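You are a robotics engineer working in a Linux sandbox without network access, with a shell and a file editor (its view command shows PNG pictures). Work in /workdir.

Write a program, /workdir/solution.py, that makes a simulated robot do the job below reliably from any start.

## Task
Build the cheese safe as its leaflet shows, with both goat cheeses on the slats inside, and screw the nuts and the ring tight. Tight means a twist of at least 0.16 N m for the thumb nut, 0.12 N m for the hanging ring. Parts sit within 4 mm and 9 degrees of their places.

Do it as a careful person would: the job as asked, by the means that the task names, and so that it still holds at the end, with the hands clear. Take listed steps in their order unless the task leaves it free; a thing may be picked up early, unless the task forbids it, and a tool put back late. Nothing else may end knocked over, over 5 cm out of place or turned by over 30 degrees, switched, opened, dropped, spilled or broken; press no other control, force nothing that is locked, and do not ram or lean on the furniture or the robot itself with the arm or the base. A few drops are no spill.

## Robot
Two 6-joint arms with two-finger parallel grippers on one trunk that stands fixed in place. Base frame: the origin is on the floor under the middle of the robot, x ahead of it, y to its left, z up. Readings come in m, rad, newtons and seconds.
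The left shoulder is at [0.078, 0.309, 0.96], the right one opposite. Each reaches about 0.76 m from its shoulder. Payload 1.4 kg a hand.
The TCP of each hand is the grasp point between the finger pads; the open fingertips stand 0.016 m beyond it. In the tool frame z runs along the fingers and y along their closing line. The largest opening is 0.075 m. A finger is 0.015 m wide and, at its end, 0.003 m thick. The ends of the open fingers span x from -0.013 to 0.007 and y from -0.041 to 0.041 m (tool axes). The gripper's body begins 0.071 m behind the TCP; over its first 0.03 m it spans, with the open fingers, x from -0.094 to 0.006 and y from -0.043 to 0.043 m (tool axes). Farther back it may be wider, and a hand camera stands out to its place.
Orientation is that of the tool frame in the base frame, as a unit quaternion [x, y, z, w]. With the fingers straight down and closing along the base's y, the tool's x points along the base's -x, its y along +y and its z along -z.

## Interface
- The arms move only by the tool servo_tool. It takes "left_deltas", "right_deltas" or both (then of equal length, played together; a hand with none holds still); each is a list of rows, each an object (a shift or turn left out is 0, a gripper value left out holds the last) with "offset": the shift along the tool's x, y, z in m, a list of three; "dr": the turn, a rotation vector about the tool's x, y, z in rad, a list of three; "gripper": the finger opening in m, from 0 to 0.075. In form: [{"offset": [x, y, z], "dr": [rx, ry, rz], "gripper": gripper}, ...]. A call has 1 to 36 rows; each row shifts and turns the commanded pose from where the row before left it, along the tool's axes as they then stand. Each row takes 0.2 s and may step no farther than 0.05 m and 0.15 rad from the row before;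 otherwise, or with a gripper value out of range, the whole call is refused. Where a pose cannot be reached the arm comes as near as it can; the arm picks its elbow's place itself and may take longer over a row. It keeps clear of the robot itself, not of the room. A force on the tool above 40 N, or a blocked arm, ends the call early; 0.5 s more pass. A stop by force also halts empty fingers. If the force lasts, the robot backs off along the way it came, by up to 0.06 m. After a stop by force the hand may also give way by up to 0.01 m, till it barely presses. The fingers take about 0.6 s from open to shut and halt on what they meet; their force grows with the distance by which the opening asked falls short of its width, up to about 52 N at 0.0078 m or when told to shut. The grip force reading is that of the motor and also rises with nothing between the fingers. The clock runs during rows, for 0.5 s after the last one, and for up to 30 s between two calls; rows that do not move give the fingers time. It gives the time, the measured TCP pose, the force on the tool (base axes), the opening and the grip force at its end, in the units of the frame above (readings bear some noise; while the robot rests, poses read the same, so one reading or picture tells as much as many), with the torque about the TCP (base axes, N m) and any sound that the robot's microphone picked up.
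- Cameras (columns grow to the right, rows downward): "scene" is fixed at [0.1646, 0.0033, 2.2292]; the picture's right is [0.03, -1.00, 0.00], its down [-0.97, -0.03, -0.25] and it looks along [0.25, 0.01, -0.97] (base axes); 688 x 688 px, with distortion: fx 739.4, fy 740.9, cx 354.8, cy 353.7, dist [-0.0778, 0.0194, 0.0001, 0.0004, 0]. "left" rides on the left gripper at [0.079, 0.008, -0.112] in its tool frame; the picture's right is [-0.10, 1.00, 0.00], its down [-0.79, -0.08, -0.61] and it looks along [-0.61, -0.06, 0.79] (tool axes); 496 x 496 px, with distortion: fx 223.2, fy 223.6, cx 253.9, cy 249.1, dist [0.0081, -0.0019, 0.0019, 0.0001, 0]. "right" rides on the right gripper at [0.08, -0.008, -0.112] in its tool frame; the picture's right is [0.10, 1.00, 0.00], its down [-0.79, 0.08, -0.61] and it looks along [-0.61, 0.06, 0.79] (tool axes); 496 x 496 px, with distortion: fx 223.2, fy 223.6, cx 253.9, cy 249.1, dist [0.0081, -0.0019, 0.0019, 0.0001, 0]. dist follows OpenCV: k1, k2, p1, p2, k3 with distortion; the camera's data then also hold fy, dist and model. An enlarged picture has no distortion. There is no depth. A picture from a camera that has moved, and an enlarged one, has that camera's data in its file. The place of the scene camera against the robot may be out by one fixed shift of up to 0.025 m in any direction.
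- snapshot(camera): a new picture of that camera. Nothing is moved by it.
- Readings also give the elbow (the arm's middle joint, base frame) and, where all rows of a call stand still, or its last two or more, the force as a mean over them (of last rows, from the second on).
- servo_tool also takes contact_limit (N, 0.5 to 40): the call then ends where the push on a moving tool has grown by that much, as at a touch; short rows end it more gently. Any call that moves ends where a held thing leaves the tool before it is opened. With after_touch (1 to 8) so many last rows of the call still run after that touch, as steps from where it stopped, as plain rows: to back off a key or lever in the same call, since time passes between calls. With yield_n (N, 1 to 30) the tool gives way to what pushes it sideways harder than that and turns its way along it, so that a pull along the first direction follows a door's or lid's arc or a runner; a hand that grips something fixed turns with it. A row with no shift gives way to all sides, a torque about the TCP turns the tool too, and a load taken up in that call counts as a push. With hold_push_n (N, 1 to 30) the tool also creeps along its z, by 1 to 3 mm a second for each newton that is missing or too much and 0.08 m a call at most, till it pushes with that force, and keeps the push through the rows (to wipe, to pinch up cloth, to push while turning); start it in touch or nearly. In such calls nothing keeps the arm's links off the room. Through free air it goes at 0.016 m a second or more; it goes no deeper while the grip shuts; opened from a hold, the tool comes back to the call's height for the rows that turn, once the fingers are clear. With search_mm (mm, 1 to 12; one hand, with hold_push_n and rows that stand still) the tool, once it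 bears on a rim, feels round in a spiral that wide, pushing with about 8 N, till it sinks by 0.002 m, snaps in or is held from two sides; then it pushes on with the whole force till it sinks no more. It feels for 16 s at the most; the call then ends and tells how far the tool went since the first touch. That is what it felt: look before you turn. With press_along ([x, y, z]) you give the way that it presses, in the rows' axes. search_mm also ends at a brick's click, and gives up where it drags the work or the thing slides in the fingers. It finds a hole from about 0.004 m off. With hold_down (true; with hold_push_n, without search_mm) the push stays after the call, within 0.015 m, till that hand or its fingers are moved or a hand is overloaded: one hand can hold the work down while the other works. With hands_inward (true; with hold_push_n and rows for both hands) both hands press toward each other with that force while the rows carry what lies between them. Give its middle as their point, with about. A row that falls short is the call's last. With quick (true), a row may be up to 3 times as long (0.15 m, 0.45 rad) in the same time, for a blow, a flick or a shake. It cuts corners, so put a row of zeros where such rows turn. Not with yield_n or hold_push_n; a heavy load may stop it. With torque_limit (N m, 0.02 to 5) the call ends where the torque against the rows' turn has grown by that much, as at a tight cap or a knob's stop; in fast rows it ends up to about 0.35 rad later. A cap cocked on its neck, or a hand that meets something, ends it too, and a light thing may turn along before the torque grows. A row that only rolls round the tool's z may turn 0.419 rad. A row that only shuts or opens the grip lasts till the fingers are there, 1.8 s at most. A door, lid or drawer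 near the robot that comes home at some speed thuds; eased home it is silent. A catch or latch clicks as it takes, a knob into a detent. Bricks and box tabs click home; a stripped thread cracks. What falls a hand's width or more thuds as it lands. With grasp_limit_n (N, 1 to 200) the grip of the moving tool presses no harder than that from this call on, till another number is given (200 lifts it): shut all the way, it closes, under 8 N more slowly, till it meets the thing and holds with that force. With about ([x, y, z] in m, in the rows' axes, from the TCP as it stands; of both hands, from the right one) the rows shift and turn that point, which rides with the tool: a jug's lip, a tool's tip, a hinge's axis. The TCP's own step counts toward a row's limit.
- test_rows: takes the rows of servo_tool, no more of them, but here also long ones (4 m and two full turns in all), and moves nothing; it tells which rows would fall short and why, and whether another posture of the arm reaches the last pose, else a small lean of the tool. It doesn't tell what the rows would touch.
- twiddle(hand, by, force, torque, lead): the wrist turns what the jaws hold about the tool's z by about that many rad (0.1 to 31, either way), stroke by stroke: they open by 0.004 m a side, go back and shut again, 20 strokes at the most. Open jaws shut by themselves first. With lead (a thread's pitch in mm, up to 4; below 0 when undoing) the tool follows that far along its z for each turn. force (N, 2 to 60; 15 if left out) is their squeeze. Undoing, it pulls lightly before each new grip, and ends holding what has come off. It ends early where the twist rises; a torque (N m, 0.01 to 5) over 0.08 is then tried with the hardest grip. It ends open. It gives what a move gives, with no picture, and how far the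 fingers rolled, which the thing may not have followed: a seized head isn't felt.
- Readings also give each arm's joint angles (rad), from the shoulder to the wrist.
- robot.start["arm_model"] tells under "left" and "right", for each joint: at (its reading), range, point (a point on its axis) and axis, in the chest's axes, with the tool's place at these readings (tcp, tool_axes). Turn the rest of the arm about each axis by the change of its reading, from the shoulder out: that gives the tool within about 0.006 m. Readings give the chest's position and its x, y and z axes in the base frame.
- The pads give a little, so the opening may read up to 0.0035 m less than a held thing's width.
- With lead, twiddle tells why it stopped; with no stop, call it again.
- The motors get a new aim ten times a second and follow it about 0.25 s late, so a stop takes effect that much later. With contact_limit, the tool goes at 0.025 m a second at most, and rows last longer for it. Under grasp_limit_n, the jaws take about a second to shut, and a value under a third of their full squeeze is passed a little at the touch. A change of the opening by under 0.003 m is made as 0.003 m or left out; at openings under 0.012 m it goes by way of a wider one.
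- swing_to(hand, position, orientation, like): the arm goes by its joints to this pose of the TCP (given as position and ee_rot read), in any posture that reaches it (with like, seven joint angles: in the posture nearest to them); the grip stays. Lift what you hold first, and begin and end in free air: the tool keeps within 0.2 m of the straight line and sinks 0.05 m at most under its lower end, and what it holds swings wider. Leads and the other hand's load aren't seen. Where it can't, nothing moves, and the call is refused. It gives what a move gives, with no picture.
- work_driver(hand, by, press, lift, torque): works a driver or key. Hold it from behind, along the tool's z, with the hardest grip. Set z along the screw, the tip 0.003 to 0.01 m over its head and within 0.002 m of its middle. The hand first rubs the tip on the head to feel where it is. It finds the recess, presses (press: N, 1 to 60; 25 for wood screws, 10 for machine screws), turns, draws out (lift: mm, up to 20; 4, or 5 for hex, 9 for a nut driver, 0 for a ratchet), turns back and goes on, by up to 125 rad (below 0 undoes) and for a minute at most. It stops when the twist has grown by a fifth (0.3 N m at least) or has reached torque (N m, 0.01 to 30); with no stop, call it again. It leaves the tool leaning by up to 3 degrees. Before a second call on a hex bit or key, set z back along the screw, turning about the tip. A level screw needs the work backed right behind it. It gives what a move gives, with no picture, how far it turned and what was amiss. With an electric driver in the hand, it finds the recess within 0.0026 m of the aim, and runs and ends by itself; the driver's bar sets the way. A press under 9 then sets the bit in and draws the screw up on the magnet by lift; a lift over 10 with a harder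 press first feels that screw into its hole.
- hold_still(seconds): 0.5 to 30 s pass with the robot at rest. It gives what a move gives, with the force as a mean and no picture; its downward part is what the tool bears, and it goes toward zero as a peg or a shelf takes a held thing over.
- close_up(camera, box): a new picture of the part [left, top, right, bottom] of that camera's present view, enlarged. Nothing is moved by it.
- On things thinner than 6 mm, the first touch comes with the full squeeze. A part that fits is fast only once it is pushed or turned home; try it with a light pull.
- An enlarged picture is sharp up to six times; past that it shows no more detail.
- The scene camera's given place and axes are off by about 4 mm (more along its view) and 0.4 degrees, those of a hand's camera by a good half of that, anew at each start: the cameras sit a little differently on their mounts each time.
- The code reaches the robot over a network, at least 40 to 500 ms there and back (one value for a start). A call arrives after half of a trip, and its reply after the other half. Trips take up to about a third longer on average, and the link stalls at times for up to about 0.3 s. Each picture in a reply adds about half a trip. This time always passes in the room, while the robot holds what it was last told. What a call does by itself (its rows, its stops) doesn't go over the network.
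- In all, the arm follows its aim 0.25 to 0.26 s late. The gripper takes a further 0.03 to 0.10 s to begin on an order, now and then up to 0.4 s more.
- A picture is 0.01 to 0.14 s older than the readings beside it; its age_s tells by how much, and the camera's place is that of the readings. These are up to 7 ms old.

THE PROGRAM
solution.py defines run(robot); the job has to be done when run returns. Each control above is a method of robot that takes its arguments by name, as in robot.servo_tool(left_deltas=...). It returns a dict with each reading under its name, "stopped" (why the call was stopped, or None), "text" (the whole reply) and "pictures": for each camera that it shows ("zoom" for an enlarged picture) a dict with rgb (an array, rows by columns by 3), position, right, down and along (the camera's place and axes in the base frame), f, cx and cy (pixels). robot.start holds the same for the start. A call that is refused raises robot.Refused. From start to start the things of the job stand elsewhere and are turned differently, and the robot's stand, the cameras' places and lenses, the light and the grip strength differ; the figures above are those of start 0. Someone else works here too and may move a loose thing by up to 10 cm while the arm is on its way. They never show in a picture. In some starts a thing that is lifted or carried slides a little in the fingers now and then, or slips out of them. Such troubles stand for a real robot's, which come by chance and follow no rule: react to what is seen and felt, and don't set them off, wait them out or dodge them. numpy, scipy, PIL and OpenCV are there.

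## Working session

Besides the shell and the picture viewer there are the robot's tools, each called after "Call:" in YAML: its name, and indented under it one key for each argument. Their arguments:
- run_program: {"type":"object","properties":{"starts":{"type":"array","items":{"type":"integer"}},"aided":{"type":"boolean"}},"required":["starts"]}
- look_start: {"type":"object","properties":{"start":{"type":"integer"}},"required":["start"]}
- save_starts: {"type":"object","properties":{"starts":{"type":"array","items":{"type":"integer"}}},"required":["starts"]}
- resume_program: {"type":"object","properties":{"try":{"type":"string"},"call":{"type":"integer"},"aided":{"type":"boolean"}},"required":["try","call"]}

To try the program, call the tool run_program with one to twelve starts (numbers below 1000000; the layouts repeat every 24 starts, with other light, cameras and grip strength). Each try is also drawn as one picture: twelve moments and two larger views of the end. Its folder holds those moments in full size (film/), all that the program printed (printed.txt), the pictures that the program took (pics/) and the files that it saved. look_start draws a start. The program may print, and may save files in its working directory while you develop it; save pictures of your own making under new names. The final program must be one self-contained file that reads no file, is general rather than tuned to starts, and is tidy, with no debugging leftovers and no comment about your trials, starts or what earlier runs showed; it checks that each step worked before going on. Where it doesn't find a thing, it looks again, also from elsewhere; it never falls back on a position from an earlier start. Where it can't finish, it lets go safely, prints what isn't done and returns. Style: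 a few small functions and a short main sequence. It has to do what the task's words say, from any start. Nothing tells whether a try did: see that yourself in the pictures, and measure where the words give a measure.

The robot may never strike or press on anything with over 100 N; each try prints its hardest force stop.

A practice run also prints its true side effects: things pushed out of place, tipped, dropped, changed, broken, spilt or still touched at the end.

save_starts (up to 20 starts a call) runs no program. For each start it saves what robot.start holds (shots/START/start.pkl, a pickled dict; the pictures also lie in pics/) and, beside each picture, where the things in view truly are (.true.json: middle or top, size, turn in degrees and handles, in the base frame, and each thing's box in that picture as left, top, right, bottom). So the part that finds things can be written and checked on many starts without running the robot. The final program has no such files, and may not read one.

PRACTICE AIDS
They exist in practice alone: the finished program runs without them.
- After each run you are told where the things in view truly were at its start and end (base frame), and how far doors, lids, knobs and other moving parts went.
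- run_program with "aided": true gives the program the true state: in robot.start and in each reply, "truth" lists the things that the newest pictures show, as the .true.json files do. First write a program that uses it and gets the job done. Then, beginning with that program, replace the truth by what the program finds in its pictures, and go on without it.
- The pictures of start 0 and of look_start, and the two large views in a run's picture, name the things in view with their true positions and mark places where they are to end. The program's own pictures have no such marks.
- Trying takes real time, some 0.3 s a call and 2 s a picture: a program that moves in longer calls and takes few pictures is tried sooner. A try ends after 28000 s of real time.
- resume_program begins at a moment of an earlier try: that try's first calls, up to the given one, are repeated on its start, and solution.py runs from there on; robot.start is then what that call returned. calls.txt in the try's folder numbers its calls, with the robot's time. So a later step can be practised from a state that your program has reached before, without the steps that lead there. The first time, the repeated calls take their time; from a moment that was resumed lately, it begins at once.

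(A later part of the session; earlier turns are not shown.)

```bash
cd /workdir; cat src/e_find.py src/f_ways.py src/g_grips.py
```

```text
# ---------------------------------------------------------------- finding parts

def resting(kind, *turns):
    """How a part lies on the table after these turns, against a flat frame under its middle."""
    shape, T = SHAPES[kind], functools.reduce(np.matmul, [turn(v) for v in turns], np.eye(4))
    return shifted(T, -np.r_[carry(T, shape.middle)[:2], carry(T, shape.corners)[:, 2].min()])


# For each kind: its colour, and its ways to lie with the turns to try (step and span, in degrees).
LOOKS = dict(
    roof=(BLUE, [(resting("roof"), 5, 90)]),
    base=(WOOD, [(resting("base"), 5, 90)]),
    rack=(WOOD, [(resting("rack"), 5, 180)]),
    leaflet=(PAPER, [(resting("leaflet", -48 * DEG * EZ), 6, 100)]),
    post=(BLUE, [(resting("post"), 18, 360), (resting("post", np.pi / 2 * EY), 8, 180)]),
    cheese=(CREAM, [(resting("cheese"), 360, 360), (resting("cheese", np.pi / 2 * EY), 15, 180)]),
    slat=(WOOD, [(resting("slat"), 4, 180)]),
    nut=(BRASS, [(resting("nut"), 360, 360)]),
    ring=(DARK, [(resting("ring", -106.2 * DEG * EX), 15, 360), (resting("ring"), 20, 180)]),
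    panel=(WOOD, [(resting("panel", np.pi / 2 * EX), 6, 180)]))
# Turns that leave a part's outline as it is, but not its edges.
VARIANTS = dict(base=[np.eye(4), turn(np.pi / 2 * EZ)])


def on_table(shift_mm, turn_deg):
    return spread(vec(shift_mm, shift_mm, 0.25), vec(0.2, 0.2, turn_deg))


def table_edge(view, bodies):
    """How far ahead of the robot the table begins."""
    spots = np.stack(np.meshgrid(np.arange(0.1, 0.6, MM), np.arange(-0.5, 0.5, 0.01), TABLE_Z), -1)[:, :, 0]
    pixels = view.project(spots)
    hidden = cast([body for body in bodies if body.kind == "robot"], view.T[:3, 3], view.rays(pixels))[2].reshape(pixels.shape[:2]) >= 0
    share = np.percentile(view.colours(view.sample(pixels))[..., TABLE] * (view.inside(pixels) & ~hidden), 65, axis=0)
    return spots[0, np.cumsum(share - 0.8 * np.percentile(share, 85)).argmin() + 1, 0]


def unexplained(cell, view, colour):
    """For each pixel: how much it has this colour without a known body being the reason, and whether one covers it."""
    bodies = cell.bodies()
    _, _, colours, owners = render(view, bodies, 2)
    opaque = np.array([body.kind in ("robot", "leaflet") for body in bodies] + [False])[owners]
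    reason = opaque | (owners >= 0) & ((colours == colour) | (colours == OTHER))

    def grown(mask, by):
        return cv2.dilate(cv2.resize(mask.astype(np.uint8), (view.size,) * 2), np.ones((by, by))) > 0

    return view.like[..., colour].astype(np.float32) * ~grown(reason, 3), grown(owners >= 0, 1)


def template(view, shape, T, colour):
    """Pixel offsets on a shape and just round it, from the pixel of its middle."""
    centre, corners = view.project(carry(T, shape.middle)), view.project(carry(T, shape.corners))
    step = max(np.sqrt(np.prod(np.ptp(corners, axis=0))) / 28, 1.0)
    grid = np.stack(np.meshgrid(*[np.arange(a - 3 * step, b + 3 * step, step) for a, b in zip(corners.min(0), corners.max(0))]), -1)
    depth, colours = shape.cast(carry(inverse(T), view.T[:3, 3]), view.rays(grid) @ T[:3, :3])
    on = (np.isfinite(depth) & (colours == colour)).reshape(grid.shape[:2])
    around = (cv2.dilate(on.astype(np.uint8), np.ones((5, 5))) > 0) & ~np.isfinite(depth).reshape(on.shape)
    return [np.round(grid[mask] - centre).astype(int) for mask in (on, around)]


def proposals(cell, view, kind):
    """Poses at which a part of this kind would explain the picture's colours, the best first."""
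    (colour, rests), shape, found = LOOKS[kind], SHAPES[kind], []
    like, covered = unexplained(cell, view, colour)
    tile = view.size // (8 if shape.reach < 0.1 else 4)
    inner = np.where(covered, np.maximum(like, 0.35), like)

    def mean(picture, pixels):
        return cv2.remap(picture, pixels.astype(np.int16), None, cv2.INTER_NEAREST, borderMode=cv2.BORDER_REPLICATE).mean(1)

    for (rest, step, span), corner in itertools.product(rests, itertools.product(range(0, view.size, tile), repeat=2)):
        height = TABLE_Z + carry(rest, shape.middle)[2]
        spot = view.on_level(vec(*corner) + tile / 2, height)[0]
        if not (0.05 < spot[0] < 1.15 and abs(spot[1]) < 0.85):
            continue
        size = view.scale(spot) * np.sort(shape.high - shape.low)[1]
        seeds = corner + np.stack(np.meshgrid(*[np.arange(0, tile, max(int(size / 16), 2))] * 2), -1).reshape(-1, 2)
        seeds = seeds[mean(like, seeds[:, None] + RANDOM.normal(0, size / 4, (24, 2)).astype(int)) > 0.42]
        for yaw in np.arange(0, span, step) * DEG if len(seeds) else ():
            on, around = template(view, shape, flat(*spot[:2], yaw) @ rest, colour)
            scores = mean(inner, seeds[:, None] + on) - mean(like, seeds[:, None] + around)
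            odds = 1.0 if rest is rests[0][0] else 0.8
            found.append((scores.max() * odds, flat(*view.on_level(seeds[scores.argmax()], height)[0, :2], yaw) @ rest))
    kept = []
    for score, T in sorted(found, key=lambda entry: -entry[0]):
        if score > 0.22 and len(kept) < 12 and all(np.abs(difference(T, other) / spread(20, 40)).max() > 1 for _, other in kept):
            kept.append((score, T))
    return kept


def confirm(cell, camera, body, T):
    """Fits a body to a close picture from a proposed pose; it stays there if edges and colours agree."""
    belief, bodies = cell.belief, cell.bodies() + [body]
    view, before, results = camera.zoom(carry(T, body.shape.corners * 1.15)), belief.state(), []
    for leaning in (0, spread((0, 0, 3), (5, 5, 0))):
        belief.restore(before)
        belief.put(body, T, None, on_table(3 + 70 * body.shape.reach, 5) + leaning)
        belief.nudge(rough_step(belief, view, [body], bodies, alone=True))
        rough = body.T
        for variant in VARIANTS.get(body.kind, [np.eye(4)]):
            belief.restore(before)
            belief.put(body, rough @ variant, None, spread(20, 3) if body.kind == "leaflet" else on_table(40, 12) + leaning)
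            pairs, body.grooves = fit(belief, [view], [body], bodies, 3 * MM + 0.05 * body.shape.reach), np.zeros(4)
            if body.kind == "post" and read_grooves(belief, view, body, bodies):
                belief.loosen(body, on_table(5, 10) + leaning / 2)
                pairs = fit(belief, [view], [body], bodies, 3 * MM)
            results.append((merit(pairs, [view], body, bodies) or 0, belief.state()))
        score, state = max(results, key=lambda result: result[0])
        if not 0.75 < score < 1.2:
            break
    trace("confirm", body.kind, round(score, 2), len(results))
    belief.restore(state if score > 1.05 else before)
    return score > 1.05


def overlaps(body, T, other):
    return (other.shape.distance(carry(inverse(other.T) @ T, body.shape.skin)) < 1.5 * MM).mean() > 0.3


def find(cell, view, missing):
    """Looks in one picture for the bodies that are missing, the plainest first; those found join the known ones."""
    for least, kind in itertools.product((0.55, 0.25), LOOKS):
        wanted, refused = [body for body in missing if body.kind == kind and body not in cell.things], 0
        for score, T in proposals(cell, view, kind) if wanted else ():
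            plain = score > least - 2 * SHAPES[kind].reach
            if wanted and plain and refused < 3 and not any(overlaps(wanted[-1], T, other) for other in cell.things):
                if confirm(cell, view.camera, wanted[-1], T):
                    cell.things.append(wanted.pop())
                else:
                    refused += 1
                trace("find", kind, round(score, 2))


# ---------------------------------------------------------------- free ways

FAR = 0.03


def table_gaps(shape, poses):
    return (poses[..., 2, :3] @ shape.corners.T).min(-1) + poses[..., 2, 3] - TABLE_Z


def gaps(shape, poses, bodies):
    """For each pose of a shape: how near it comes to the bodies, up to FAR. The robot counts as 15 mm nearer."""
    result, middles, back = np.full(len(poses), FAR), poses[:, :3, :3] @ shape.middle + poses[:, :3, 3], inverse(poses)
    for body in bodies:
        T, extra = body.T, 15 * MM * (body.kind == "robot")
        off = np.abs(carry(inverse(T), middles) - body.shape.middle) - (body.shape.high - body.shape.low) / 2
        near = np.flatnonzero(np.linalg.norm(np.maximum(off, 0), axis=1) < shape.reach + FAR)
        for some in np.array_split(near, len(near) // 100 + 1):
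            D = (back[some] @ T).astype(np.float32)
            points = D[:, :3, :3] @ body.shape.skin.T.astype(np.float32) + D[:, :3, 3:]
            room = ((shape.high - shape.low) / 2 + FAR + extra).astype(np.float32)[:, None]
            which, number = np.nonzero((np.abs(points - shape.middle.astype(np.float32)[:, None]) < room).all(1))
            if len(which):
                np.minimum.at(result, some[which], shape.distance(points[which, :, number]) - extra)
    return result


def clearance(arm, postures, bodies, hand=None):
    """For each posture: how near the arm, its hand and its load come to the bodies and the table."""
    frames = joint_frames(arm.shoulder, postures)
    movers = [(hand or arm.hand.shape, frames[6]), (LINKS[1], frames[2]), (LINKS[2], frames[3])]
    if arm.held and not hand:
        movers.append((arm.held.shape, frames[6] @ arm.held.local))
    return np.min([np.minimum(gaps(shape, poses, bodies), table_gaps(shape, poses)) for shape, poses in movers], 0)


def is_free(cell, arm, first, last, ends, margin):
    """Whether the arm gets from one posture to another by this margin; near the route's ends it may pass more closely."""
    postures = np.linspace(first, last, int(np.abs(last - first).max() / 0.035) + 3)
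    places = arm.tool(postures)[:, :3, 3]
    need = np.min([np.minimum(margin, min(gap - MM, margin / 4) + 4 * margin * np.linalg.norm(places - end, axis=1)) for end, gap in ends], 0)
    if arm.held and places[:, 0].min() < min(cell.edge + 0.03, *(end[0] - MM for end, _ in ends)):
        return False
    return all((clearance(arm, postures[k::3], cell.obstacles(arm)) >= need[k::3]).all() for k in range(3))


def way_points(cell, arm, first, last):
    """Postures over both ends of a route, and others that lie more or less between them."""
    lifted = np.array([shifted(arm.tool(q), rise * EZ + back * unit((arm.shoulder - arm.tool(q)[:3, 3]) * (1, 1, 0)))
                       for q in (first, last) for rise, back in ((0.03, 0), (0.06, 0.01), (0.11, 0), (0.11, 0.06), (0.17, 0.1), (0.03, 0.08))])
    blends = first + RANDOM.uniform(0, 1, (60, 1)) * (last - first)
    noise = RANDOM.normal(size=(60, 3)) * (0.25, 0.35, 0.25) - (0, 0.35, 0)
    blends[:, :4] += np.c_[noise, -noise[:, 1:].sum(1)]
    postures = np.clip(np.r_[arm.posture(lifted), blends], JOINT_LOW + 0.05, JOINT_HIGH - 0.05)
    return postures[clearance(arm, postures, cell.obstacles(arm)) > np.where(np.arange(len(postures)) < len(lifted), 0.002, 0.02)]


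def cheapest_path(costs, sources, ends):
    """The cheapest chain of nodes from one of the sources to one of the ends."""
    totals, before, _ = dijkstra(np.where(np.isfinite(costs), costs + 1e-9, 0), indices=sources, return_predecessors=True, min_only=True)
    path = [min(ends, key=totals.__getitem__)]
    while before[path[0]] >= 0:
        path.insert(0, before[path[0]])
    return path if len(path) > 1 else None


def route(cell, arm, goal, margin=0.02):
    """Postures that lead to the goal clear of everything, or None."""
    nodes = np.array([arm.q, goal])
    ends = list(zip(arm.tool(nodes)[:, :3, 3], clearance(arm, nodes, cell.obstacles(arm))))
    if ends[1][1] < 0:
        return None
    if is_free(cell, arm, *nodes, ends, margin):
        return [goal]
    nodes = np.r_[nodes, way_points(cell, arm, *nodes)]
    places, checked = arm.tool(nodes)[:, :3, 3], set()
    costs = np.abs(nodes - nodes[:, None]).max(-1) + 4 * np.linalg.norm(places - places[:, None], axis=-1) + 0.15
    costs[0, 1] = np.inf
    while len(checked) < 250 and (path := cheapest_path(costs, [0], [1])):
        for a, b in zip(path, path[1:]):
            if (a, b) not in checked and not is_free(cell, arm, nodes[a], nodes[b], ends, margin):
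                costs[a, b] = np.inf
            checked.add((a, b))
            if costs[a, b] == np.inf:
                break
        else:
            return nodes[path[1:]]
    return route(cell, arm, goal, margin / 2) if margin > 0.006 else None


def viewpoint(cell, arm, points, distance, across=None, shun=(), lowest=0.0):
    """A posture from which the arm's camera sees these points; across names a line of sight to differ from."""
    postures = np.r_[[arm.q], RANDOM.uniform(JOINT_LOW + 0.15, JOINT_HIGH - 0.15, (30000, 6)) * (0.6, 1, 1, 1, 0.8, 0.8)]
    tools = arm.tool(postures)
    cameras = tools @ arm.camera.local
    sight = points.mean(0) - cameras[:, :3, 3]
    x, y, z = np.einsum("ni,nij->jn", unit(sight), cameras[:, :3, :3])
    cost = np.abs(np.linalg.norm(sight, axis=1) - distance) / 0.08 + 0.3 * np.abs(postures - arm.q).max(1)
    cost += np.where((z > 0) & (np.hypot(x * 0.7, y + 0.35) < 0.25) & (tools[:, 2, 3] > TABLE_Z + lowest), 0, np.inf)
    if across is None:
        cost += 2 * unit(sight)[:, 2]
    else:
        cost += 3 * (unit(sight * (1, 1, 0)) @ unit(across * (1, 1, 0))) ** 2 + 3 * np.abs(unit(sight)[:, 2] + 0.35)
    cost[0] -= 0.7
    best = np.argsort(cost)[:min(80, np.isfinite(cost).sum())]
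    bodies = cell.obstacles(arm)
    best = best[clearance(arm, postures[best], bodies + list(shun)) > FAR - MM] if len(best) else best
    for number in best[:40]:
        origin = cameras[number, :3, 3]
        depth = cast(bodies, origin, unit(points - origin))[0]
        cost[number] += 8 * (depth < np.linalg.norm(points - origin, axis=1) - 0.02).mean()
    return postures[min(best[:40], key=cost.__getitem__)] if len(best) else None


# ---------------------------------------------------------------- grips, and chains of them

def yaws(count, span=2 * np.pi):
    return np.array([turn(k * span / count * EZ) for k in range(count)])


def flipped(turns, axis, height):
    return np.r_[turns, turns @ turn(np.pi * unit(axis), height * MM * EZ)]


# The turns that leave each part as it is.
SAME = dict(slat=yaws(2), cheese=flipped(yaws(24), EX, 15.7), post=flipped(yaws(1), EX + EY, 50), panel=flipped(yaws(2), EX, 49.5),
            roof=yaws(4), nut=yaws(24), ring=yaws(2))
# Where each part is pinched: x and z of the spot, closing line, width, how far past the TCP the spot lies (mm), and a cost.
PINCHES = dict(
    slat=[(x, z, EY, 12, 11, (x / 28) ** 2 + (z - 9) / 5) for x in (-46, -22, 0, 22, 46) for z in (9, 11, 12.5)],
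    cheese=[(0, z, EY, 56, 5, (z - 17) / 10) for z in (17, 22)],
    post=[(0, z, side * EY, 26, 9, cost) for z, cost in ((3, 1.5), (12, 0), (26, 0), (50, 0.5), (74, 0), (88, 0), (97, 1.5)) for side in SIGNS],
    peg=[(0, z, EY, 34, depth, (z - 86) / 8 + (depth - 8) / 4) for z in (86, 91, 95) for depth in (8, 11)],
    panel=[(x, 91, EY, 6, 7, abs(x) / 80) for x in (-42, -20, 0, 20, 42)],
    roof=[(0, z, R[:3, 1], 36, 9, (z - 23) / 10) for z in (23, 25.5) for R in yaws(6, np.pi / 2)],
    nut=[(0, z, EY, 24, 11.5, (z - 9.5) / 4) for z in (9.5, 11, 12.5)],
    ring=[(0, z, axis, 26, 11, 0.3) for z in (5, 7.5) for axis in (EX, EY)] + [(0, 30, EX, 35.5, depth, 0.5) for depth in (8, 13)]
    + [(0, 42, EY, 6, 5, 0)])
HOVER = 0.04


@functools.cache
def grips(kind):
    """The tool poses, in the part's frame, that hold it without the hand touching it elsewhere."""
    found = []
    for x, z, axis, width, depth, cost in PINCHES[kind]:
        upright = pose(vec(x, 0, z) * MM, np.array([np.cross(EZ, axis), axis, -EZ]).T)
        tools = np.array([upright @ turn(angle * EY) @ pose(-depth * MM * EZ) for angle in np.arange(0, 360, 3.75 if kind in ("nut", "peg") else 7.5) * DEG])
        clear = gaps(hand_shape(round(width) + 6), tools, [Body(kind, np.eye(4))]) > 1.5 * MM
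        found += [(tool, width * MM, cost) for tool in tools[clear]]
    return SimpleNamespace(**dict(zip(("tools", "widths", "costs"), map(np.array, zip(*found)))))


def tightness(room, scale):
    return np.where(room > 0.15 * scale, 3 * np.exp(-np.maximum(room, 0) / scale), np.inf)


def grips_on(cell, part):
    """The grips to reckon with: all of them, or the one in which a hand has the part."""
    if part.parent in cell.arms:
        return SimpleNamespace(tools=inverse(part.local)[None], widths=vec(part.parent.width), costs=vec(0))
    return grips(part.kind)


class Spot:
    """A pose at which a part is taken or left, with the cost of each grip there, by arm and equal turn."""

    def __init__(self, cell, part, T, rise=HOVER, after=None, turns=None, pinches=None):
        self.cell, self.part, self.T, self.after, self.checked = cell, part, T, after or self, False
        self.grips = pinches or grips_on(cell, part)
        self.tools = (T @ (SAME[part.kind] if turns is None else turns))[:, None] @ self.grips.tools
        self.postures = np.array([arm.posture(self.tools) for arm in cell.arms])
        self.lifted = np.array([arm.posture(shifted(self.tools, rise * EZ)) for arm in cell.arms])
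        self.dislike = np.array([self.grips.costs / 2 + 0.5 * (1 + self.tools[..., 2, 2]) + self.ill_luck(arm) for arm in cell.arms])
        self.costs = self.dislike + tightness(np.minimum(leeway(self.postures), leeway(self.lifted)), 0.1)
        self.costs[[part.parent is cell.other(arm) for arm in cell.arms]] = np.inf
        self.rough = self.costs + tightness(table_gaps(hand_shape(40), self.tools), 4 * MM)

    @property
    def cost(self):
        return (self.costs if self.checked else self.rough).min(1)

    def ill_luck(self, arm):
        """Counts against tool poses like those at which something has gone wrong."""
        return sum(2 * np.exp(-np.square((self.tools - tool) * (2, 2, 2, 25)).sum((-1, -2))) for tool in arm.mishaps)

    def check(self, things=None):
        """Adds what it costs to pass close by the other things."""
        if self.checked:
            return self
        others = [body for body in things or self.cell.things if body is not self.part] + [self.cell.chest]
        self.costs[~np.isfinite(self.rough)], self.checked = np.inf, True
        for (number, arm), width in itertools.product(enumerate(self.cell.arms), np.unique(self.grips.widths)):
            some = np.isfinite(self.costs[number]) & (self.grips.widths == width)
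            if some.any():
                hand = hand_shape(round(width / MM) + 12)
                room = np.minimum(*(clearance(arm, postures[number][some], others, hand) for postures in (self.postures, self.lifted)))
                self.costs[number][some] += tightness(room, 4 * MM)
        return self


def free_places(cell, part, count=10):
    """Places on the table with room for the part, spread out, and outside the ground that is kept free."""
    grid = np.array([(x, y, TABLE_Z) for x in np.arange(cell.edge + 0.05, 0.62, 0.02) for y in np.arange(-0.54, 0.55, 0.02) if x > 0.24])
    taken = np.vstack([carry(body.T, body.shape.skin[::3]) for body in cell.things + cell.kept_free if body is not part])
    room = cKDTree(taken[:, :2]).query(grid[:, :2])[0] - np.linalg.norm(part.shape.high[:2] - part.shape.low[:2]) / 2
    merit = np.where(room > 0.022, np.minimum(room, 0.07) - 0.12 * grid[:, 0] - 0.03 * np.abs(grid[:, 1]), -np.inf)
    places = []
    while len(places) < count and merit.max() > -np.inf:
        places.append(grid[merit.argmax()])
        merit[np.linalg.norm(grid - places[-1], axis=1) < 0.075] = -np.inf
    return places


def rest_spots(cell, part):
    """Where a part may be set down to be taken anew. A ring that is let go at a slant settles upright."""
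    if part.kind == "panel":
        slots = [cell.loose("rack")[0].T @ pose(vec(0, y, z) * MM) for y, z in RACK_SLOTS]
        others = [panel for panel in cell.loose("panel") if panel is not part]
        return [Spot(cell, part, T) for T in slots if gaps(part.shape, T[None], others)[0] > 0.01]
    spots, count = [], dict(post=12, ring=8, slat=6, roof=3).get(part.kind, 1)
    for place, yaw in itertools.product(free_places(cell, part), np.arange(count) * (2 * np.pi / count) * (1.02 if count < 8 else 1)):
        frame = flat(*place[:2], yaw)
        spots.append(Spot(cell, part, frame @ resting(part.kind)))
        if part.kind == "ring":
            upright = spots[-1]
            spots += [Spot(cell, part, frame @ resting("ring", slant * DEG * EX), after=upright) for slant in (-18, -25)]
            spots += [Spot(cell, part, frame @ LOOKS["ring"][1][0][0])]
    return spots


def cheapest_chain(sources, rests, goals, direct=True):
    """The cheapest chain of spots from a source to a goal, with one grip from each to the next."""
    spots, first, last = sources + rests + goals, len(sources), len(sources) + len(rests)
    arrive, leave = (np.array([spot.cost.ravel() for spot in some]) for some in (spots, [spot.after for spot in spots]))
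    costs = np.array([(row + arrive).min(1) + 3 for row in leave])
    while True:
        costs[:, :first] = costs[last:] = np.inf
        costs[:first, last:] += 0 if direct else np.inf
        path = cheapest_path(costs, range(first), range(last, len(spots)))
        unchecked = [k for k in path or () if not (spots[k].checked and spots[k].after.checked) and (direct or k < last)]
        if not unchecked:
            return ([spots[k] for k in path], costs[path[:-1], path[1:]].sum()) if path else (None, np.inf)
        for k in unchecked:
            spots[k].check()
            spots[k].after.check()
            arrive[k], leave[k] = spots[k].cost.ravel(), spots[k].after.cost.ravel()
            costs[k], costs[:, k] = (leave[k] + arrive).min(1) + 3, (leave + arrive[k]).min(1) + 3


def first_leg(cell, parts, ends, direct=True):
    """The next carry that brings one of the parts nearer to one of the end spots, or there if one grip does."""
    sources = [Spot(cell, part, part.T) for part in parts]
    chain, cost = cheapest_chain(sources, [], ends) if direct else (None, np.inf)
    if cost > 9.5:
        chain, cost = cheapest_chain(sources, rest_spots(cell, parts[0]), ends, direct)
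    return chain and leg_between(cell, *chain[:2], ends)


def leg_between(cell, source, target, ends):
    """The arm, hold and final pose with which a part best goes from one spot to another."""
    costs = source.cost + target.cost
    number, grip = np.unravel_index(costs.argmin(), costs.shape)
    here, there = (spot.tools[spot.costs[number, :, grip].argmin(), grip] for spot in (source, target))
    hold, width = inverse(source.part.T) @ here, source.grips.widths[grip]
    trace("leg", source.part.kind, cell.arms[number].name, target in ends, round(costs.min(), 1), "pitch", *(round(np.arccos(min(1, -T[2, 2])) / DEG) for T in (here, there)))
    return SimpleNamespace(part=source.part, arm=cell.arms[number], hold=hold, width=width, gap=min(width + 15 * MM, 0.075),
                           target=there @ inverse(hold), goal=ends.index(target) if target in ends else None, cost=costs.min())



def held_leg(cell, arm, ends):
    """The carry for a part that is in the hand already: to one of the end spots if its hold allows, or else to a rest."""
    choices = []
    for spots, extra in ((ends, 0), (rest_spots(cell, arm.held), 4)):
        for spot in sorted(spots, key=lambda spot: spot.cost.min())[:20]:
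            spot.check()
            choices.append((spot.cost.min() + extra, spot))
    cost, target = min(choices, key=lambda choice: choice[0], default=(np.inf, None))
    if cost == np.inf:
        return None
    there = target.tools[target.costs[cell.arms.index(arm), :, 0].argmin(), 0]
    trace("held leg", arm.held.kind, arm.name, round(cost, 1), target in ends)
    return SimpleNamespace(part=arm.held, arm=arm, target=there @ arm.held.local, goal=ends.index(target) if target in ends else None)
```

```bash
cd /workdir; cat src/h_cell.py src/i_survey.py
```

```text
# ---------------------------------------------------------------- the robot at its table

STOCK = dict(leaflet=1, roof=1, base=1, rack=1, post=4, cheese=2, slat=4, nut=4, ring=1)


class Cell:
    """The robot, the things that it knows of, and the plain moves and looks."""

    def __init__(self, robot):
        self.robot, self.belief, self.things, self.kept_free = robot, Belief(), [], []
        self.arms = [Arm(robot, name, self.belief) for name in ("left", "right")]
        self.scene = self.belief.add(Camera(robot, "scene"), spread(15, 0.35))
        self.chest, self.floor = Body("robot", np.eye(4), shape=CHEST), Body("room", flat(0, 0), shape=FLOOR)
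        self.stock = [self.belief.add(Body(kind, np.eye(4)), spread(1, 1)) for kind, count in STOCK.items() for _ in range(count)]
        self.base = next(body for body in self.stock if body.kind == "base")

    @property
    def edge(self):
        return self.floor.p[0]

    @property
    def safe(self):
        return [self.base] + [body for body in self.things if body.seat is not None]

    def other(self, arm):
        return self.arms[arm is self.arms[0]]

    def bodies(self):
        return self.things + [self.chest, self.floor] + [body for arm in self.arms for body in arm.bodies]

    def obstacles(self, arm):
        return [body for body in self.things if body is not arm.held] + [self.chest] + self.other(arm).bodies

    def loose(self, kind):
        return [body for body in self.things if body.kind == kind and body.seat is None]

    def unpack_rack(self):
        """From now on the panels count as things of their own."""
        rack, = self.loose("rack")
        rack.shape = EMPTY_RACK
        for y, z in RACK_SLOTS:
            panel = self.belief.add(Body("panel", pose(vec(0, y, z) * MM), rack), spread((1.5, 0.7, 0.2), (0.7, 0.2, 0.3)))
            self.belief.attach(panel, None)
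            self.things.append(panel)
            self.stock.append(panel)

    def send(self, rows, **options):
        """Plays rows, given by arm, and tells why they were stopped."""
        count = max(map(len, rows.values()))
        for first in range(0, count, 36):
            deltas = {arm.name + "_deltas": (own + [{}] * (count - len(own)))[first:first + 36] for arm, own in rows.items()}
            reply = self.robot.servo_tool(**deltas, **options)
            for arm in self.arms:
                arm.read(reply)
            trace("sent", rows, reply)
            if reply["stopped"]:
                break
        for arm in rows:
            lag = difference(arm.aim, arm.reading)
            arm.aim = arm.reading if reply["stopped"] else nudged(arm.aim, 0.3 * np.clip(lag, -spread(2, 0.5), spread(2, 0.5)))
            if arm.held:
                self.belief.loosen(arm.held, spread(0.3, 0.3))
        return reply["stopped"]

    def move(self, arm, postures, speed=1.0, gap=None):
        """Takes the arm through postures in free air; the fingers go to gap on the way."""
        if leeway(np.array(postures)).min() < -0.08:
            raise Failed(f"the {arm.name} arm does not reach that far")
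        rows = arm.rows(postures, speed) + [{}, {}]
        if gap is not None:
            rows[0]["gripper"] = gap
        stopped = self.send({arm: rows})
        if arm.has_lost:
            raise Failed(f"the {arm.held.kind} has slipped out")
        if stopped:
            raise Failed(f"the {arm.name} arm was stopped: {stopped}")

    def slide(self, arm, tool, speed=0.5, gap=None):
        self.move(arm, arm.line(tool), speed, gap)

    def travel(self, arm, goal, gap=None):
        """Goes to a posture by a free way; the other arm gives way if it has to."""
        arm.hand.shape = arm.hand.shape if gap is None else hand_shape(round(gap / MM))
        way = route(self, arm, goal)
        if way is None and not self.other(arm).parked:
            self.park(self.other(arm))
            way = route(self, arm, goal)
        if way is None:
            raise Failed(f"no free way for the {arm.name} arm")
        if np.abs(np.array(way) - arm.q).max() > 0.01 or gap is not None:
            self.move(arm, way, 0.8 if arm.held else 1.0, gap)

    def park(self, arm):
        """Takes the arm out of the way; a hand that holds something stays over the table."""
        aside = arm.tool(np.r_[0.4 * arm.side, arm.q[1:]])
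        goals = [arm.posture(shifted(aside, rise * EZ)) for rise in (0, 0.06, 0.12)] if arm.held else [arm.park] * (not arm.parked)
        for goal in goals:
            if leeway(goal) > 0 and (way := route(self, arm, goal)) is not None:
                return self.move(arm, way)

    def make_room(self, arm, tools):
        """Sends the other arm away if it is near the hand at any of these poses."""
        if clearance(arm, arm.posture(np.array(tools)), self.other(arm).bodies, hand_shape(75)).min() < FAR - MM:
            self.park(self.other(arm))

    def jostle(self, *bodies):
        """Allows for what carrying or touching may have done to these bodies."""
        for body in bodies:
            self.belief.loosen(body, on_table(1.5, 0.5) * (1, 1, 0, 0, 0, 1) if body is self.base else spread(1.2, 1.2))

    def refit(self, views, subjects, together):
        """Corrects what is believed by these pictures, and gives the merit of each subject that they show."""
        belief, bodies, step = self.belief, self.bodies(), np.zeros(len(self.belief.P))
        for group in [subjects] if together else [[body] for body in subjects]:
            if stray(belief, views[0], group[0]) > 10 * MM:
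                rough = rough_step(belief, views[0], group, bodies)
                belief.nudge(rough)
                step += rough
        belief.nudge(-step)
        pairs = fit(belief, views, [body for body in self.things if body.kind != "leaflet"], bodies, first_step=step)
        scores = {body: merit(pairs, views, body, bodies) for body in subjects}
        trace("look", self, views, subjects, list(scores.values()), False)
        return {body: score for body, score in scores.items() if score is not None}

    def settle(self, views, subjects, together=False):
        """Tells whether the subjects are about where they are believed to be, and learns from the pictures if so.
        Where one fits worse than it did, it is tried whether it has shifted, on the table or between the fingers."""
        belief, before = self.belief, self.belief.state()
        trace("before", self, views, subjects)
        start, scores = before, self.refit(views, subjects, together)
        for body in [body for body in scores if scores[body] < body.merit - 0.12 and not together]:
            best = belief.state()
            belief.restore(start)
            if body.parent in self.arms:
                belief.loosen(body, spread((7, 0.5, 7), (1.5, 7, 1.5)), body.parent.T[:3, :3])
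            else:
                belief.loosen(body, on_table(8, 4) if body.seat is None else spread(3, 3))
            loosened, trial = belief.state(), self.refit(views, subjects, together)
            if trial.get(body, 0) > max(scores.get(body, 0) + 0.06, 1.15):
                start, scores = loosened, trial
                trace("shifted", body.kind)
            else:
                belief.restore(best)
        if (np.median if together else min)(list(scores.values()) or [not together]) < 0.9:
            belief.restore(before)
            return False
        for body, score in scores.items():
            body.merit = score
        return True

    def relocate(self, views, subjects, guesses, doubt, axes=np.eye(3)):
        """Fits the first subject anew from each guess, with the others riding on it. Keeps the best fit if it is good."""
        before, results = self.belief.state(), []
        for T in guesses:
            self.belief.put(subjects[0], T, subjects[0].parent, doubt, axes)
            score = np.median(list(self.refit(views, subjects, True).values()) or [0])
            apart = not any(overlaps(subjects[0], subjects[0].T, other) for other in self.things if other not in subjects)
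            results.append((score * apart, self.belief.state()))
            self.belief.restore(before)
        score, state = max(results, key=lambda result: result[0])
        trace("relocated", subjects[0].kind, [round(result[0], 2) for result in results])
        if score > 1.1:
            self.belief.restore(state)
        return score > 1.1

    def expect(self, cameras, subjects, points=None):
        """Takes a close picture of the subjects with each camera; they have to be about where they are believed to be."""
        points = np.vstack([carry(body.T, body.shape.corners) for body in subjects]) if points is None else points
        for _ in range(2):
            views = [camera.zoom(points, 0.17 if camera is self.scene else 0.45) for camera in cameras]
            if self.settle(views, subjects):
                if subjects[0].kind == "post" and any([read_grooves(self.belief, view, subjects[0], self.bodies()) for view in views]):
                    raise Failed("the post's grooves face another way")
                return
        raise Failed(f"the {subjects[0].kind} is not where it should be")


# ---------------------------------------------------------------- taking stock

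TABLE_CORNERS = np.array([(x, y, TABLE_Z) for x in (0.15, 1.0) for y in (-0.7, 0.65)])


def missing(cell):
    return [body for body in cell.stock if body not in cell.things]


def find_safe(cell):
    """Checks that the safe stands where it stood, and looks for it round that place if it does not."""
    view = cell.scene.zoom(carry(cell.base.T, cell.base.shape.corners * 1.2), 0.17)
    if not cell.settle([view], cell.safe, together=True):
        view = cell.scene.zoom(carry(cell.base.T, cell.base.shape.corners * (2.2, 2.2, 1)))
        guesses = [shifted(cell.base.T, (x, y, 0)) for x, y in itertools.product((-0.06, 0, 0.06), repeat=2)]
        if not cell.relocate([view], cell.safe, guesses, on_table(25, 10)):
            raise Failed("the safe is not found")


def find_on_safe(cell, part):
    """Looks for a part that was last on the safe or over it: near that place, at several levels and turned about."""
    view = cell.scene.zoom(part.p + 0.09 * np.array(CORNERS), 0.17)
    below = part.p + vec(0, 0, 0.02) + 0.01 * np.array([*CORNERS, 0 * EZ])
    levels = {round(point[2] - cast(cell.things, point, -EZ[None])[0][0], 2) for point in below}
    guesses = [part.T] + [flat(*part.p[:2], yaw_of(part.T) + yaw * DEG, level) @ rest
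                          for level in levels for rest, step, span in LOOKS[part.kind][1] for yaw in range(0, min(span, 180), max(step, 30))]
    cell.things.append(part)
    if not cell.relocate([view], [part], guesses, spread((12, 12, 4), (5, 5, 12))):
        cell.things.remove(part)


def look_round(cell, arm, spot):
    """A wide look at a spot of the table with a hand's camera: it tells the arm's errors and shows hidden parts."""
    posture = viewpoint(cell, arm, spot + 0.08 * np.array(CORNERS) + 0.1 * EZ, 0.3, lowest=0.22)
    if posture is None:
        return
    cell.travel(arm, posture)
    view, bodies = arm.camera.zoom(spot, 1.0), cell.bodies()
    if arm.camera.white is None:
        arm.camera.white = table_white(view, bodies)
    subjects = [body for body in cell.things if in_view(view, body) and body.kind != "leaflet"]
    if subjects and cell.settle([view], subjects, together=True):
        for post in cell.loose("post"):
            read_grooves(cell.belief, view, post, bodies)
        find(cell, view, missing(cell))


def search(cell):
    """Looks for missing parts with the hands' cameras: where they last were, then all over the table."""
    wanted = [body for body in missing(cell) if body.kind != "leaflet"]
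    spots = [body.p * (1, 1, 0) for body in wanted if body.p.any()] + [vec(x, y, 0) for y in (0.12, -0.12, 0.42, -0.42) for x in (0.38, 0.62)]
    for spot in spots:
        if any(body not in cell.things for body in wanted):
            look_round(cell, cell.arms[int(spot[1] < 0)], spot + TABLE_Z * EZ)
    for arm in cell.arms:
        cell.park(arm)


def unfinished(cell):
    """The parts that are in no hand and belong to a step which is not done."""
    return [part for part in cell.things if part.kind in undone(cell) and part.parent not in cell.arms and not part.tight]


def take_stock(cell):
    """With the arms out of the way, checks that each thing is in its place and finds those that are not."""
    for arm in cell.arms:
        cell.park(arm)
    find_safe(cell)
    for part in unfinished(cell):
        if not cell.settle([cell.scene.zoom(carry(part.T, part.shape.corners), 0.17)], [part]):
            cell.things.remove(part)
            trace("gone", part.kind, part.p * 1e3)
    if missing(cell):
        find(cell, cell.scene.zoom(TABLE_CORNERS), missing(cell))
    for part in missing(cell):
        if part.kind in SEATS and np.abs(carry(inverse(cell.base.T), part.p)[:2]).max() < 0.12:
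            find_on_safe(cell, part)
    if not any(arm.held for arm in cell.arms):
        search(cell)
    cell.things += [part for part in missing(cell) if part.seat is not None]
    for part in unfinished(cell):
        note_seated(cell, part)


def first_survey(cell):
    for arm in cell.arms:
        cell.park(arm)
    view = cell.scene.zoom(TABLE_CORNERS)
    cell.scene.white = table_white(view, cell.bodies())
    cell.floor.local = flat(table_edge(view, cell.bodies()), 0)
    find(cell, view, missing(cell))
    if cell.base not in cell.things:
        raise Failed("the base was not found")
    for arm in cell.arms:
        for ahead, aside in ((0.0, 0.1), (-0.1, 0.35), (-0.05, -0.05)):
            look_round(cell, arm, vec(cell.base.p[0] + ahead, aside * arm.side, TABLE_Z))
        cell.park(arm)
    cell.floor.local = flat(table_edge(view, cell.bodies()), 0)
    search(cell)
    cell.unpack_rack()
```

```bash
cd /workdir; cat src/j_carry.py src/k_base.py
```

```text
# ---------------------------------------------------------------- taking, carrying and fitting parts

SEATS = dict(
    slat=[pose((0, y, 26.3 * MM)) for y in NOTCHES],
    cheese=[pose(vec(0, side * 33.4, 38.3) * MM) for side in SIGNS],
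    post=[pose((corner * 78.1 + 20 * EZ) * MM, rotation((k + 2) * np.pi / 2 * EZ)) for k, corner in enumerate(CORNERS)],
    panel=[turn(k * np.pi / 2 * EZ) @ pose(vec(0, 78.1, 20) * MM) for k in range(4)],
    roof=[pose(120 * MM * EZ)],
    nut=[pose((corner * 78.1 + 132 * EZ) * MM) for corner in CORNERS],
    ring=[pose(149 * MM * EZ)])
# How far over its seat a part first meets what guides it, and how well it has to be lined up there.
ENTRY = dict(slat=0.004, cheese=0.0, post=0.12, panel=0.1, roof=0.02, nut=0.008, ring=0.008)
# How far over its seat a part is brought before it is lined up.
ABOVE = dict(slat=0.022, cheese=0.02, post=0.14, panel=0.125, roof=0.04, nut=0.025, ring=0.025)
LEEWAY = dict(slat=spread((2.5, 1.2, 2.5), (3, 1.5, 0.8)), cheese=spread(2, 3), post=spread((1.3, 1.3, 2.5), (0.8, 0.8, 1.5)),
              panel=spread((1.3, 1, 2.5), (0.8, 0.6, 0.6)), roof=spread((1.3, 1.3, 2.5), (0.8, 0.8, 0.5)),
              nut=spread((0.6, 0.6, 1.5), (1.5, 1.5, 30)), ring=spread((0.6, 0.6, 1.5), (1.5, 1.5, 10)))
# The stretches of the way down (mm over the seat), and whether the part has to find an opening in them.
STRETCHES = dict(slat=[(8, -1, True)], cheese=[(5, 0, False)], post=[(124, 113, True), (113, 14, False), (14, 4, True), (4, -1, False)],
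                 panel=[(104, 94, True), (94, 50, False), (50, -1, False)], roof=[(24, 13, True), (13, -1, False)])
SQUEEZE = dict(cheese=4)


def line_up(cell, arm, wanted, look, leeway, tries=3):
    """Looks and corrects till the tool, or the part that it holds, is at the pose wanted."""
    for _ in range(tries):
        look()
        mover = arm.held or arm
        error = difference(mover.T, wanted())
        trace("line up", error / spread(1, 1))
        if (np.abs(error) < leeway).all():
            return True
        cell.slide(arm, wanted() @ inverse(mover.T) @ arm.T)
    return False


def lift_of(cell, part):
    """How far a part has to go straight up to be free of the safe, or of the table."""
    if np.abs(carry(inverse(cell.base.T), part.p)[:2]).max() > 0.1:
        return HOVER
    return max(0.01, TABLE_Z + SEATS[part.kind][0][2, 3] + ABOVE[part.kind] - carry(part.T, part.shape.corners)[:, 2].min())


def take(cell, leg):
    arm, part = leg.arm, leg.part
    hover = max(HOVER, carry(part.T, part.shape.corners)[:, 2].max() + 0.025 - (part.T @ leg.hold)[2, 3])
    look = functools.partial(cell.expect, [arm.camera], [part])
    come_down(cell, arm, lambda: part.T @ leg.hold, hover, leg.gap, look, spread((5, 4, 8), 4))
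    line_up(cell, arm, lambda: part.T @ leg.hold, look, spread(1.5, 2), 2)
    off = difference(part.T @ leg.hold, arm.T) * (1, 0, 1, 0, 1, 0)
    cell.send({arm: [dict(gripper=0.0), {}]}, grasp_limit_n=SQUEEZE.get(part.kind, 200))
    if not leg.width - 5 * MM < arm.gap < leg.gap - 11 * MM:
        raise Failed(f"the fingers missed the {part.kind}")
    cell.belief.put(part, arm.T @ inverse(nudged(leg.hold, off)), arm, spread((2, 0.4, 2), (0.7, 1.5, 0.7)), arm.T[:3, :3])
    arm.held, arm.width, part.merit = part, leg.width, 2.0
    draw_back(cell, arm, lift_of(cell, part))


def way_out(cell, arm, tool, height):
    """The move that takes the hand straight up from a pose; where the arm is too short for that, at a slant or with a turn."""
    asides, best = [unit(way * (1, 1, 0)) for way in (-tool[:3, 2], arm.shoulder - tool[:3, 3])], (-np.inf, None)
    for lean, aside, twist in itertools.product((0, 0.2, 0.5, 0.9), asides, (0, 0.25, -0.25)):
        move = shifted(turn(twist * EZ, tool[:3, 3]), height * (EZ + lean * aside))
        way = arm.line(move @ tool, tool, 0.006)
        room = clearance(arm, way, cell.obstacles(arm)).min() if lean or twist else FAR
        best = max(best, (min(leeway(way).min(), 0) + 50 * min(room - MM, 0), move), key=lambda choice: choice[0])
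        if best[0] == 0:
            break
    return best[1]


def draw_back(cell, arm, height):
    cell.slide(arm, way_out(cell, arm, arm.T, height) @ arm.T)


def come_down(cell, arm, wanted, height, gap, look, leeway):
    """Brings the tool over the pose wanted, lines it up there, and lowers it."""
    arm.errand, arm.hand.shape = wanted(), hand_shape(round((gap or arm.gap) / MM))
    cell.make_room(arm, [wanted()])
    over = way_out(cell, arm, wanted(), height)
    cell.travel(arm, arm.posture(over @ wanted()), gap)
    line_up(cell, arm, lambda: over @ wanted() @ (arm.held.local if arm.held else np.eye(4)), look, leeway)
    cell.slide(arm, wanted())


def open_and_rise(cell, arm, part):
    """Opens the fingers a little and draws them up and away from a part."""
    cell.send({arm: [dict(gripper=min(arm.gap + 12 * MM, 0.075))]})
    draw_back(cell, arm, max(0.03, carry(part.T, part.shape.corners)[:, 2].max() + 0.03 - arm.p[2]))


def let_go(cell, arm):
    part, arm.held = arm.held, None
    cell.belief.attach(part, None)
    open_and_rise(cell, arm, part)


def set_down(cell, arm, target):
    part = arm.held
    arm.errand = target @ inverse(part.local)
    look = functools.partial(cell.expect, [arm.camera, cell.scene], [part])
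    cell.make_room(arm, [arm.errand])
    cell.travel(arm, arm.posture(shifted(arm.errand, 0.03 * EZ)))
    cell.jostle(part)
    look()
    if part.kind == "panel":
        lower(cell, arm, lambda rise: shifted(target, rise * EZ), look, 0.02, 0.008, True)
    cell.slide(arm, shifted(target, -1.5 * MM * EZ) @ inverse(part.local), 0.3)
    let_go(cell, arm)
    upright = part.kind == "ring" and tilt_of(target) < 0.6
    cell.belief.put(part, flat(*part.p[:2], yaw_of(part.T)) if upright else part.T, None, on_table(3, 10) if upright else spread((2, 2, 1), (1, 1, 3)))
    part.merit = 2.0
    cell.expect([arm.camera], [part])


def empty_hands(cell):
    for arm in cell.arms:
        if arm.held and (leg := held_leg(cell, arm, [])):
            set_down(cell, arm, leg.target)


def watch(cell, arm, target):
    """Brings the other hand's camera to a side view of a seat. Gives the cameras to look with, and the points to frame."""
    part, other = arm.held, cell.other(arm)
    points = np.r_[carry(part.T, part.shape.corners), carry(shifted(target, ENTRY[part.kind] / 2 * EZ), part.shape.corners)]
    below = Body("robot", target @ inverse(part.local), shape=arm.hand.shape)
    posture = viewpoint(cell, other, points[::max(len(points) // 40, 1)], 0.27, part.p - arm.camera.p, [below])
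    if posture is None:
        return [arm.camera, cell.scene]
    cell.travel(other, posture)
    return [arm.camera, other.camera]


def offer(cell, arm, seat):
    """Carries the held part over its seat. Gives its pose at a height over the seat, and a way to look at it."""
    part, entry = arm.held, ENTRY[arm.held.kind]

    def over(rise):
        return shifted(cell.base.T @ seat, rise * EZ)

    def look():
        cell.expect(cameras, [part, cell.base], np.r_[carry(part.T, part.shape.corners), carry(over(entry - 0.04), part.shape.corners)])

    arm.errand = over(0) @ inverse(part.local)
    cell.make_room(arm, [over(rise) @ inverse(part.local) for rise in (0, entry)])
    cell.travel(arm, arm.posture(over(ABOVE[part.kind]) @ inverse(part.local)))
    cell.jostle(part)
    part.merit = 2.0
    cameras = watch(cell, arm, over(0)) if entry else [arm.camera, cell.scene]
    line_up(cell, arm, lambda: over(ABOVE[part.kind]), look, spread(6, 3), 2)
    return over, look


def circling(first, last, radius):
    """Poses that sink from one to the other and circle a little meanwhile, so that a part slips off a rim."""
    shares = np.linspace(0, 1, 15)[1:]
    swings = radius * np.sin(np.pi * shares ** 1.5)[:, None] * np.c_[np.cos(14 * shares), np.sin(14 * shares), np.sin(9 * shares)]
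    return [shifted(between(first, last, min(2.5 * share, 1)), swing * (1, 1, 0)) @ turn(5 * swing * EZ) for share, swing in zip(shares, swings)]


def lower(cell, arm, over, look, high, low, guided):
    """One stretch of the way down. Where the part catches on a rim, it is lifted and lined up again."""
    part = arm.held
    for attempt in range(5):
        if attempt or high > ENTRY[part.kind]:
            cell.slide(arm, over(high) @ inverse(part.local))
            line_up(cell, arm, lambda: over(high), look, LEEWAY[part.kind], 3)
        if guided or attempt:
            cell.move(arm, arm.posture(np.array(circling(part.T, over(low), (1.2 + 0.4 * attempt) * MM)) @ inverse(part.local)))
        else:
            cell.slide(arm, over(low) @ inverse(part.local), 0.25)
        cell.jostle(part, cell.base)
        look()
        short = part.p[2] - over(max(low, 0))[2, 3]
        trace("lowered", part.kind, low, difference(over(low), part.T) / spread(1, 1), arm.force)
        if short < (1.5 * MM if part.kind == "slat" else 3 * MM if low <= 0 or arm.force[2] > 4 else 5 * MM):
            return
    raise Failed(f"the {part.kind} does not go in")


def insert(cell, arm, seat):
    """Lowers the held part into its seat and lets it go."""
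    part = arm.held
    over, look = offer(cell, arm, seat)
    for high, low, guided in STRETCHES[part.kind]:
        lower(cell, arm, over, look, high * MM, low * MM, guided)
    let_go(cell, arm)
    cell.belief.put(part, over(0), cell.base, spread((1.5, 1.5, 0.7), (0.7, 0.7, 2)))


def seat_of(cell, part):
    """The number of the seat in which a part sits, or on whose thread it stands; None if there is none."""
    for number, seat in enumerate(SEATS[part.kind]):
        for same in SAME[part.kind]:
            off = difference(cell.base.T @ seat, part.T @ same)
            off[2] = max(off[2] - 6 * MM, 0) if part.kind in KNURL else off[2]
            off[5] *= part.kind not in ("cheese", *KNURL)
            if np.linalg.norm(off[:3]) < 3.5 * MM and np.linalg.norm(off[3:]) < 8 * DEG:
                return number
    return None


def note_seated(cell, part):
    """Tells whether a part is in a seat; if so, it rides with the base from now on."""
    part.seat = seat_of(cell, part)
    cell.belief.attach(part, None if part.seat is None else cell.base)
    return part.seat is not None


def open_seats(cell, kind):
    """The free seats of a kind that come next: the far ones first."""
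    taken = [body.seat for body in cell.things if body.kind == kind]
    ahead = {k: (cell.base.T @ seat)[0, 3] for k, seat in enumerate(SEATS[kind]) if k not in taken}
    return [k for k in ahead if ahead[k] > max(ahead.values()) - 0.04]


# ---------------------------------------------------------------- bringing the base within reach

def work_place(cell):
    """The arms reach over the safe only when it stands near the table's edge."""
    return flat(min(max(cell.edge + 0.097, 0.41), cell.base.p[0]), cell.base.p[1])


def in_the_way(cell, goal):
    poses = np.array([between(cell.base.T, goal, share) for share in np.linspace(0, 1, 12)])
    return [body for kind in SEATS if kind != "panel" for body in cell.loose(kind) if gaps(cell.base.shape, poses[1:], [body]).min() < 0.008]


def aside_leg(cell, part, base):
    """The carry to a free place from which a part can later be fitted."""
    return first_leg(cell, [part], [Spot(cell, part, base @ seat, ABOVE[part.kind]) for seat in SEATS[part.kind]], direct=False)


def put_aside(cell, parts, base):
    """Moves one of these parts to a free place."""
    for part in parts:
        if leg := aside_leg(cell, part, base):
            take(cell, leg)
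            return set_down(cell, leg.arm, leg.target)
    raise Failed("no way to clear the ground")


def rod_holds(cell, goal):
    """For each arm, a hold on the near rod on its side that lasts all the way to the goal."""
    choices = []
    for arm in cell.arms:
        rod = max(CORNERS, key=lambda corner: cell.base.T[:3, :3] @ corner @ (-1, arm.side, 0)) * 78.1 * MM + 0.112 * EZ
        tools = np.array([heading_pose(carry(cell.base.T, rod), -arm.side * heading * DEG, pitch * DEG) @ pose(-6 * MM * EZ)
                          for heading in range(25, 80, 8) for pitch in range(0, 60, 6)])
        holds = inverse(cell.base.T) @ tools
        ways = arm.posture(np.array([shifted(tools, HOVER * EZ), tools, goal @ holds]))
        cost = tightness(leeway(ways).min(0), 0.15) + 0.5 * (1 + tools[:, 2, 2])
        for postures in ways[1:]:
            cost += tightness(clearance(arm, postures, [body for body in cell.things if body is not cell.base] + [cell.chest], hand_shape(25)), 6 * MM)
        if not np.isfinite(cost.min()):
            raise Failed("no way to take hold of the base")
        choices.append(holds[cost.argmin()])
    return choices


def drag_base(cell, goal):
    """Slides the base along the table by its two near rods."""
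    base, holds = cell.base, dict(zip(cell.arms, rod_holds(cell, goal)))
    for arm, hold in holds.items():
        look = functools.partial(cell.expect, [arm.camera], [base])
        come_down(cell, arm, lambda: base.T @ hold, HOVER, 0.025, look, spread(3, 4))
        line_up(cell, arm, lambda: base.T @ hold, look, spread(1.2, 3), 2)
    cell.send({arm: [dict(gripper=0.0), {}] for arm in holds}, grasp_limit_n=200)
    if min(arm.gap for arm in holds) < 2 * MM:
        raise Failed("the fingers missed a rod")
    for _ in range(3):
        start, count = base.T, int(np.abs(difference(base.T, goal) / spread(12, 3)).max()) + 1
        ways = {arm: [between(start, goal, k / count) @ inverse(start) @ arm.T for k in range(1, count + 1)] for arm in holds}
        stopped = cell.send({arm: arm.rows(arm.posture(np.array(way))) + [{}, {}] for arm, way in ways.items()})
        middles = [(arm.T @ inverse(hold))[:2, 3] for arm, hold in holds.items()]
        cell.belief.put(base, flat(*np.mean(middles, 0), yaw_of(start if stopped else goal)), None, on_table(5, 2))
        cell.expect([arm.camera for arm in holds] + [cell.scene], [base])
        trace("dragged", difference(goal, base.T) / spread(1, 1))
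        if stopped or np.linalg.norm(base.p - goal[:3, 3]) < 4 * MM:
            break
    cell.send({arm: [dict(gripper=0.022)] for arm in holds})
    cell.jostle(base)
    for arm in holds:
        draw_back(cell, arm, 0.05)


def bring_base(cell):
    empty_hands(cell)
    goal = work_place(cell)
    cell.kept_free = [Body("room", shifted(goal, 0.1 * EX), shape=KEPT_FREE)]
    if np.abs(difference(cell.base.T, goal) / spread(12, 10)).max() > 1:
        while parts := in_the_way(cell, goal):
            put_aside(cell, parts, goal)
        drag_base(cell, goal)
```

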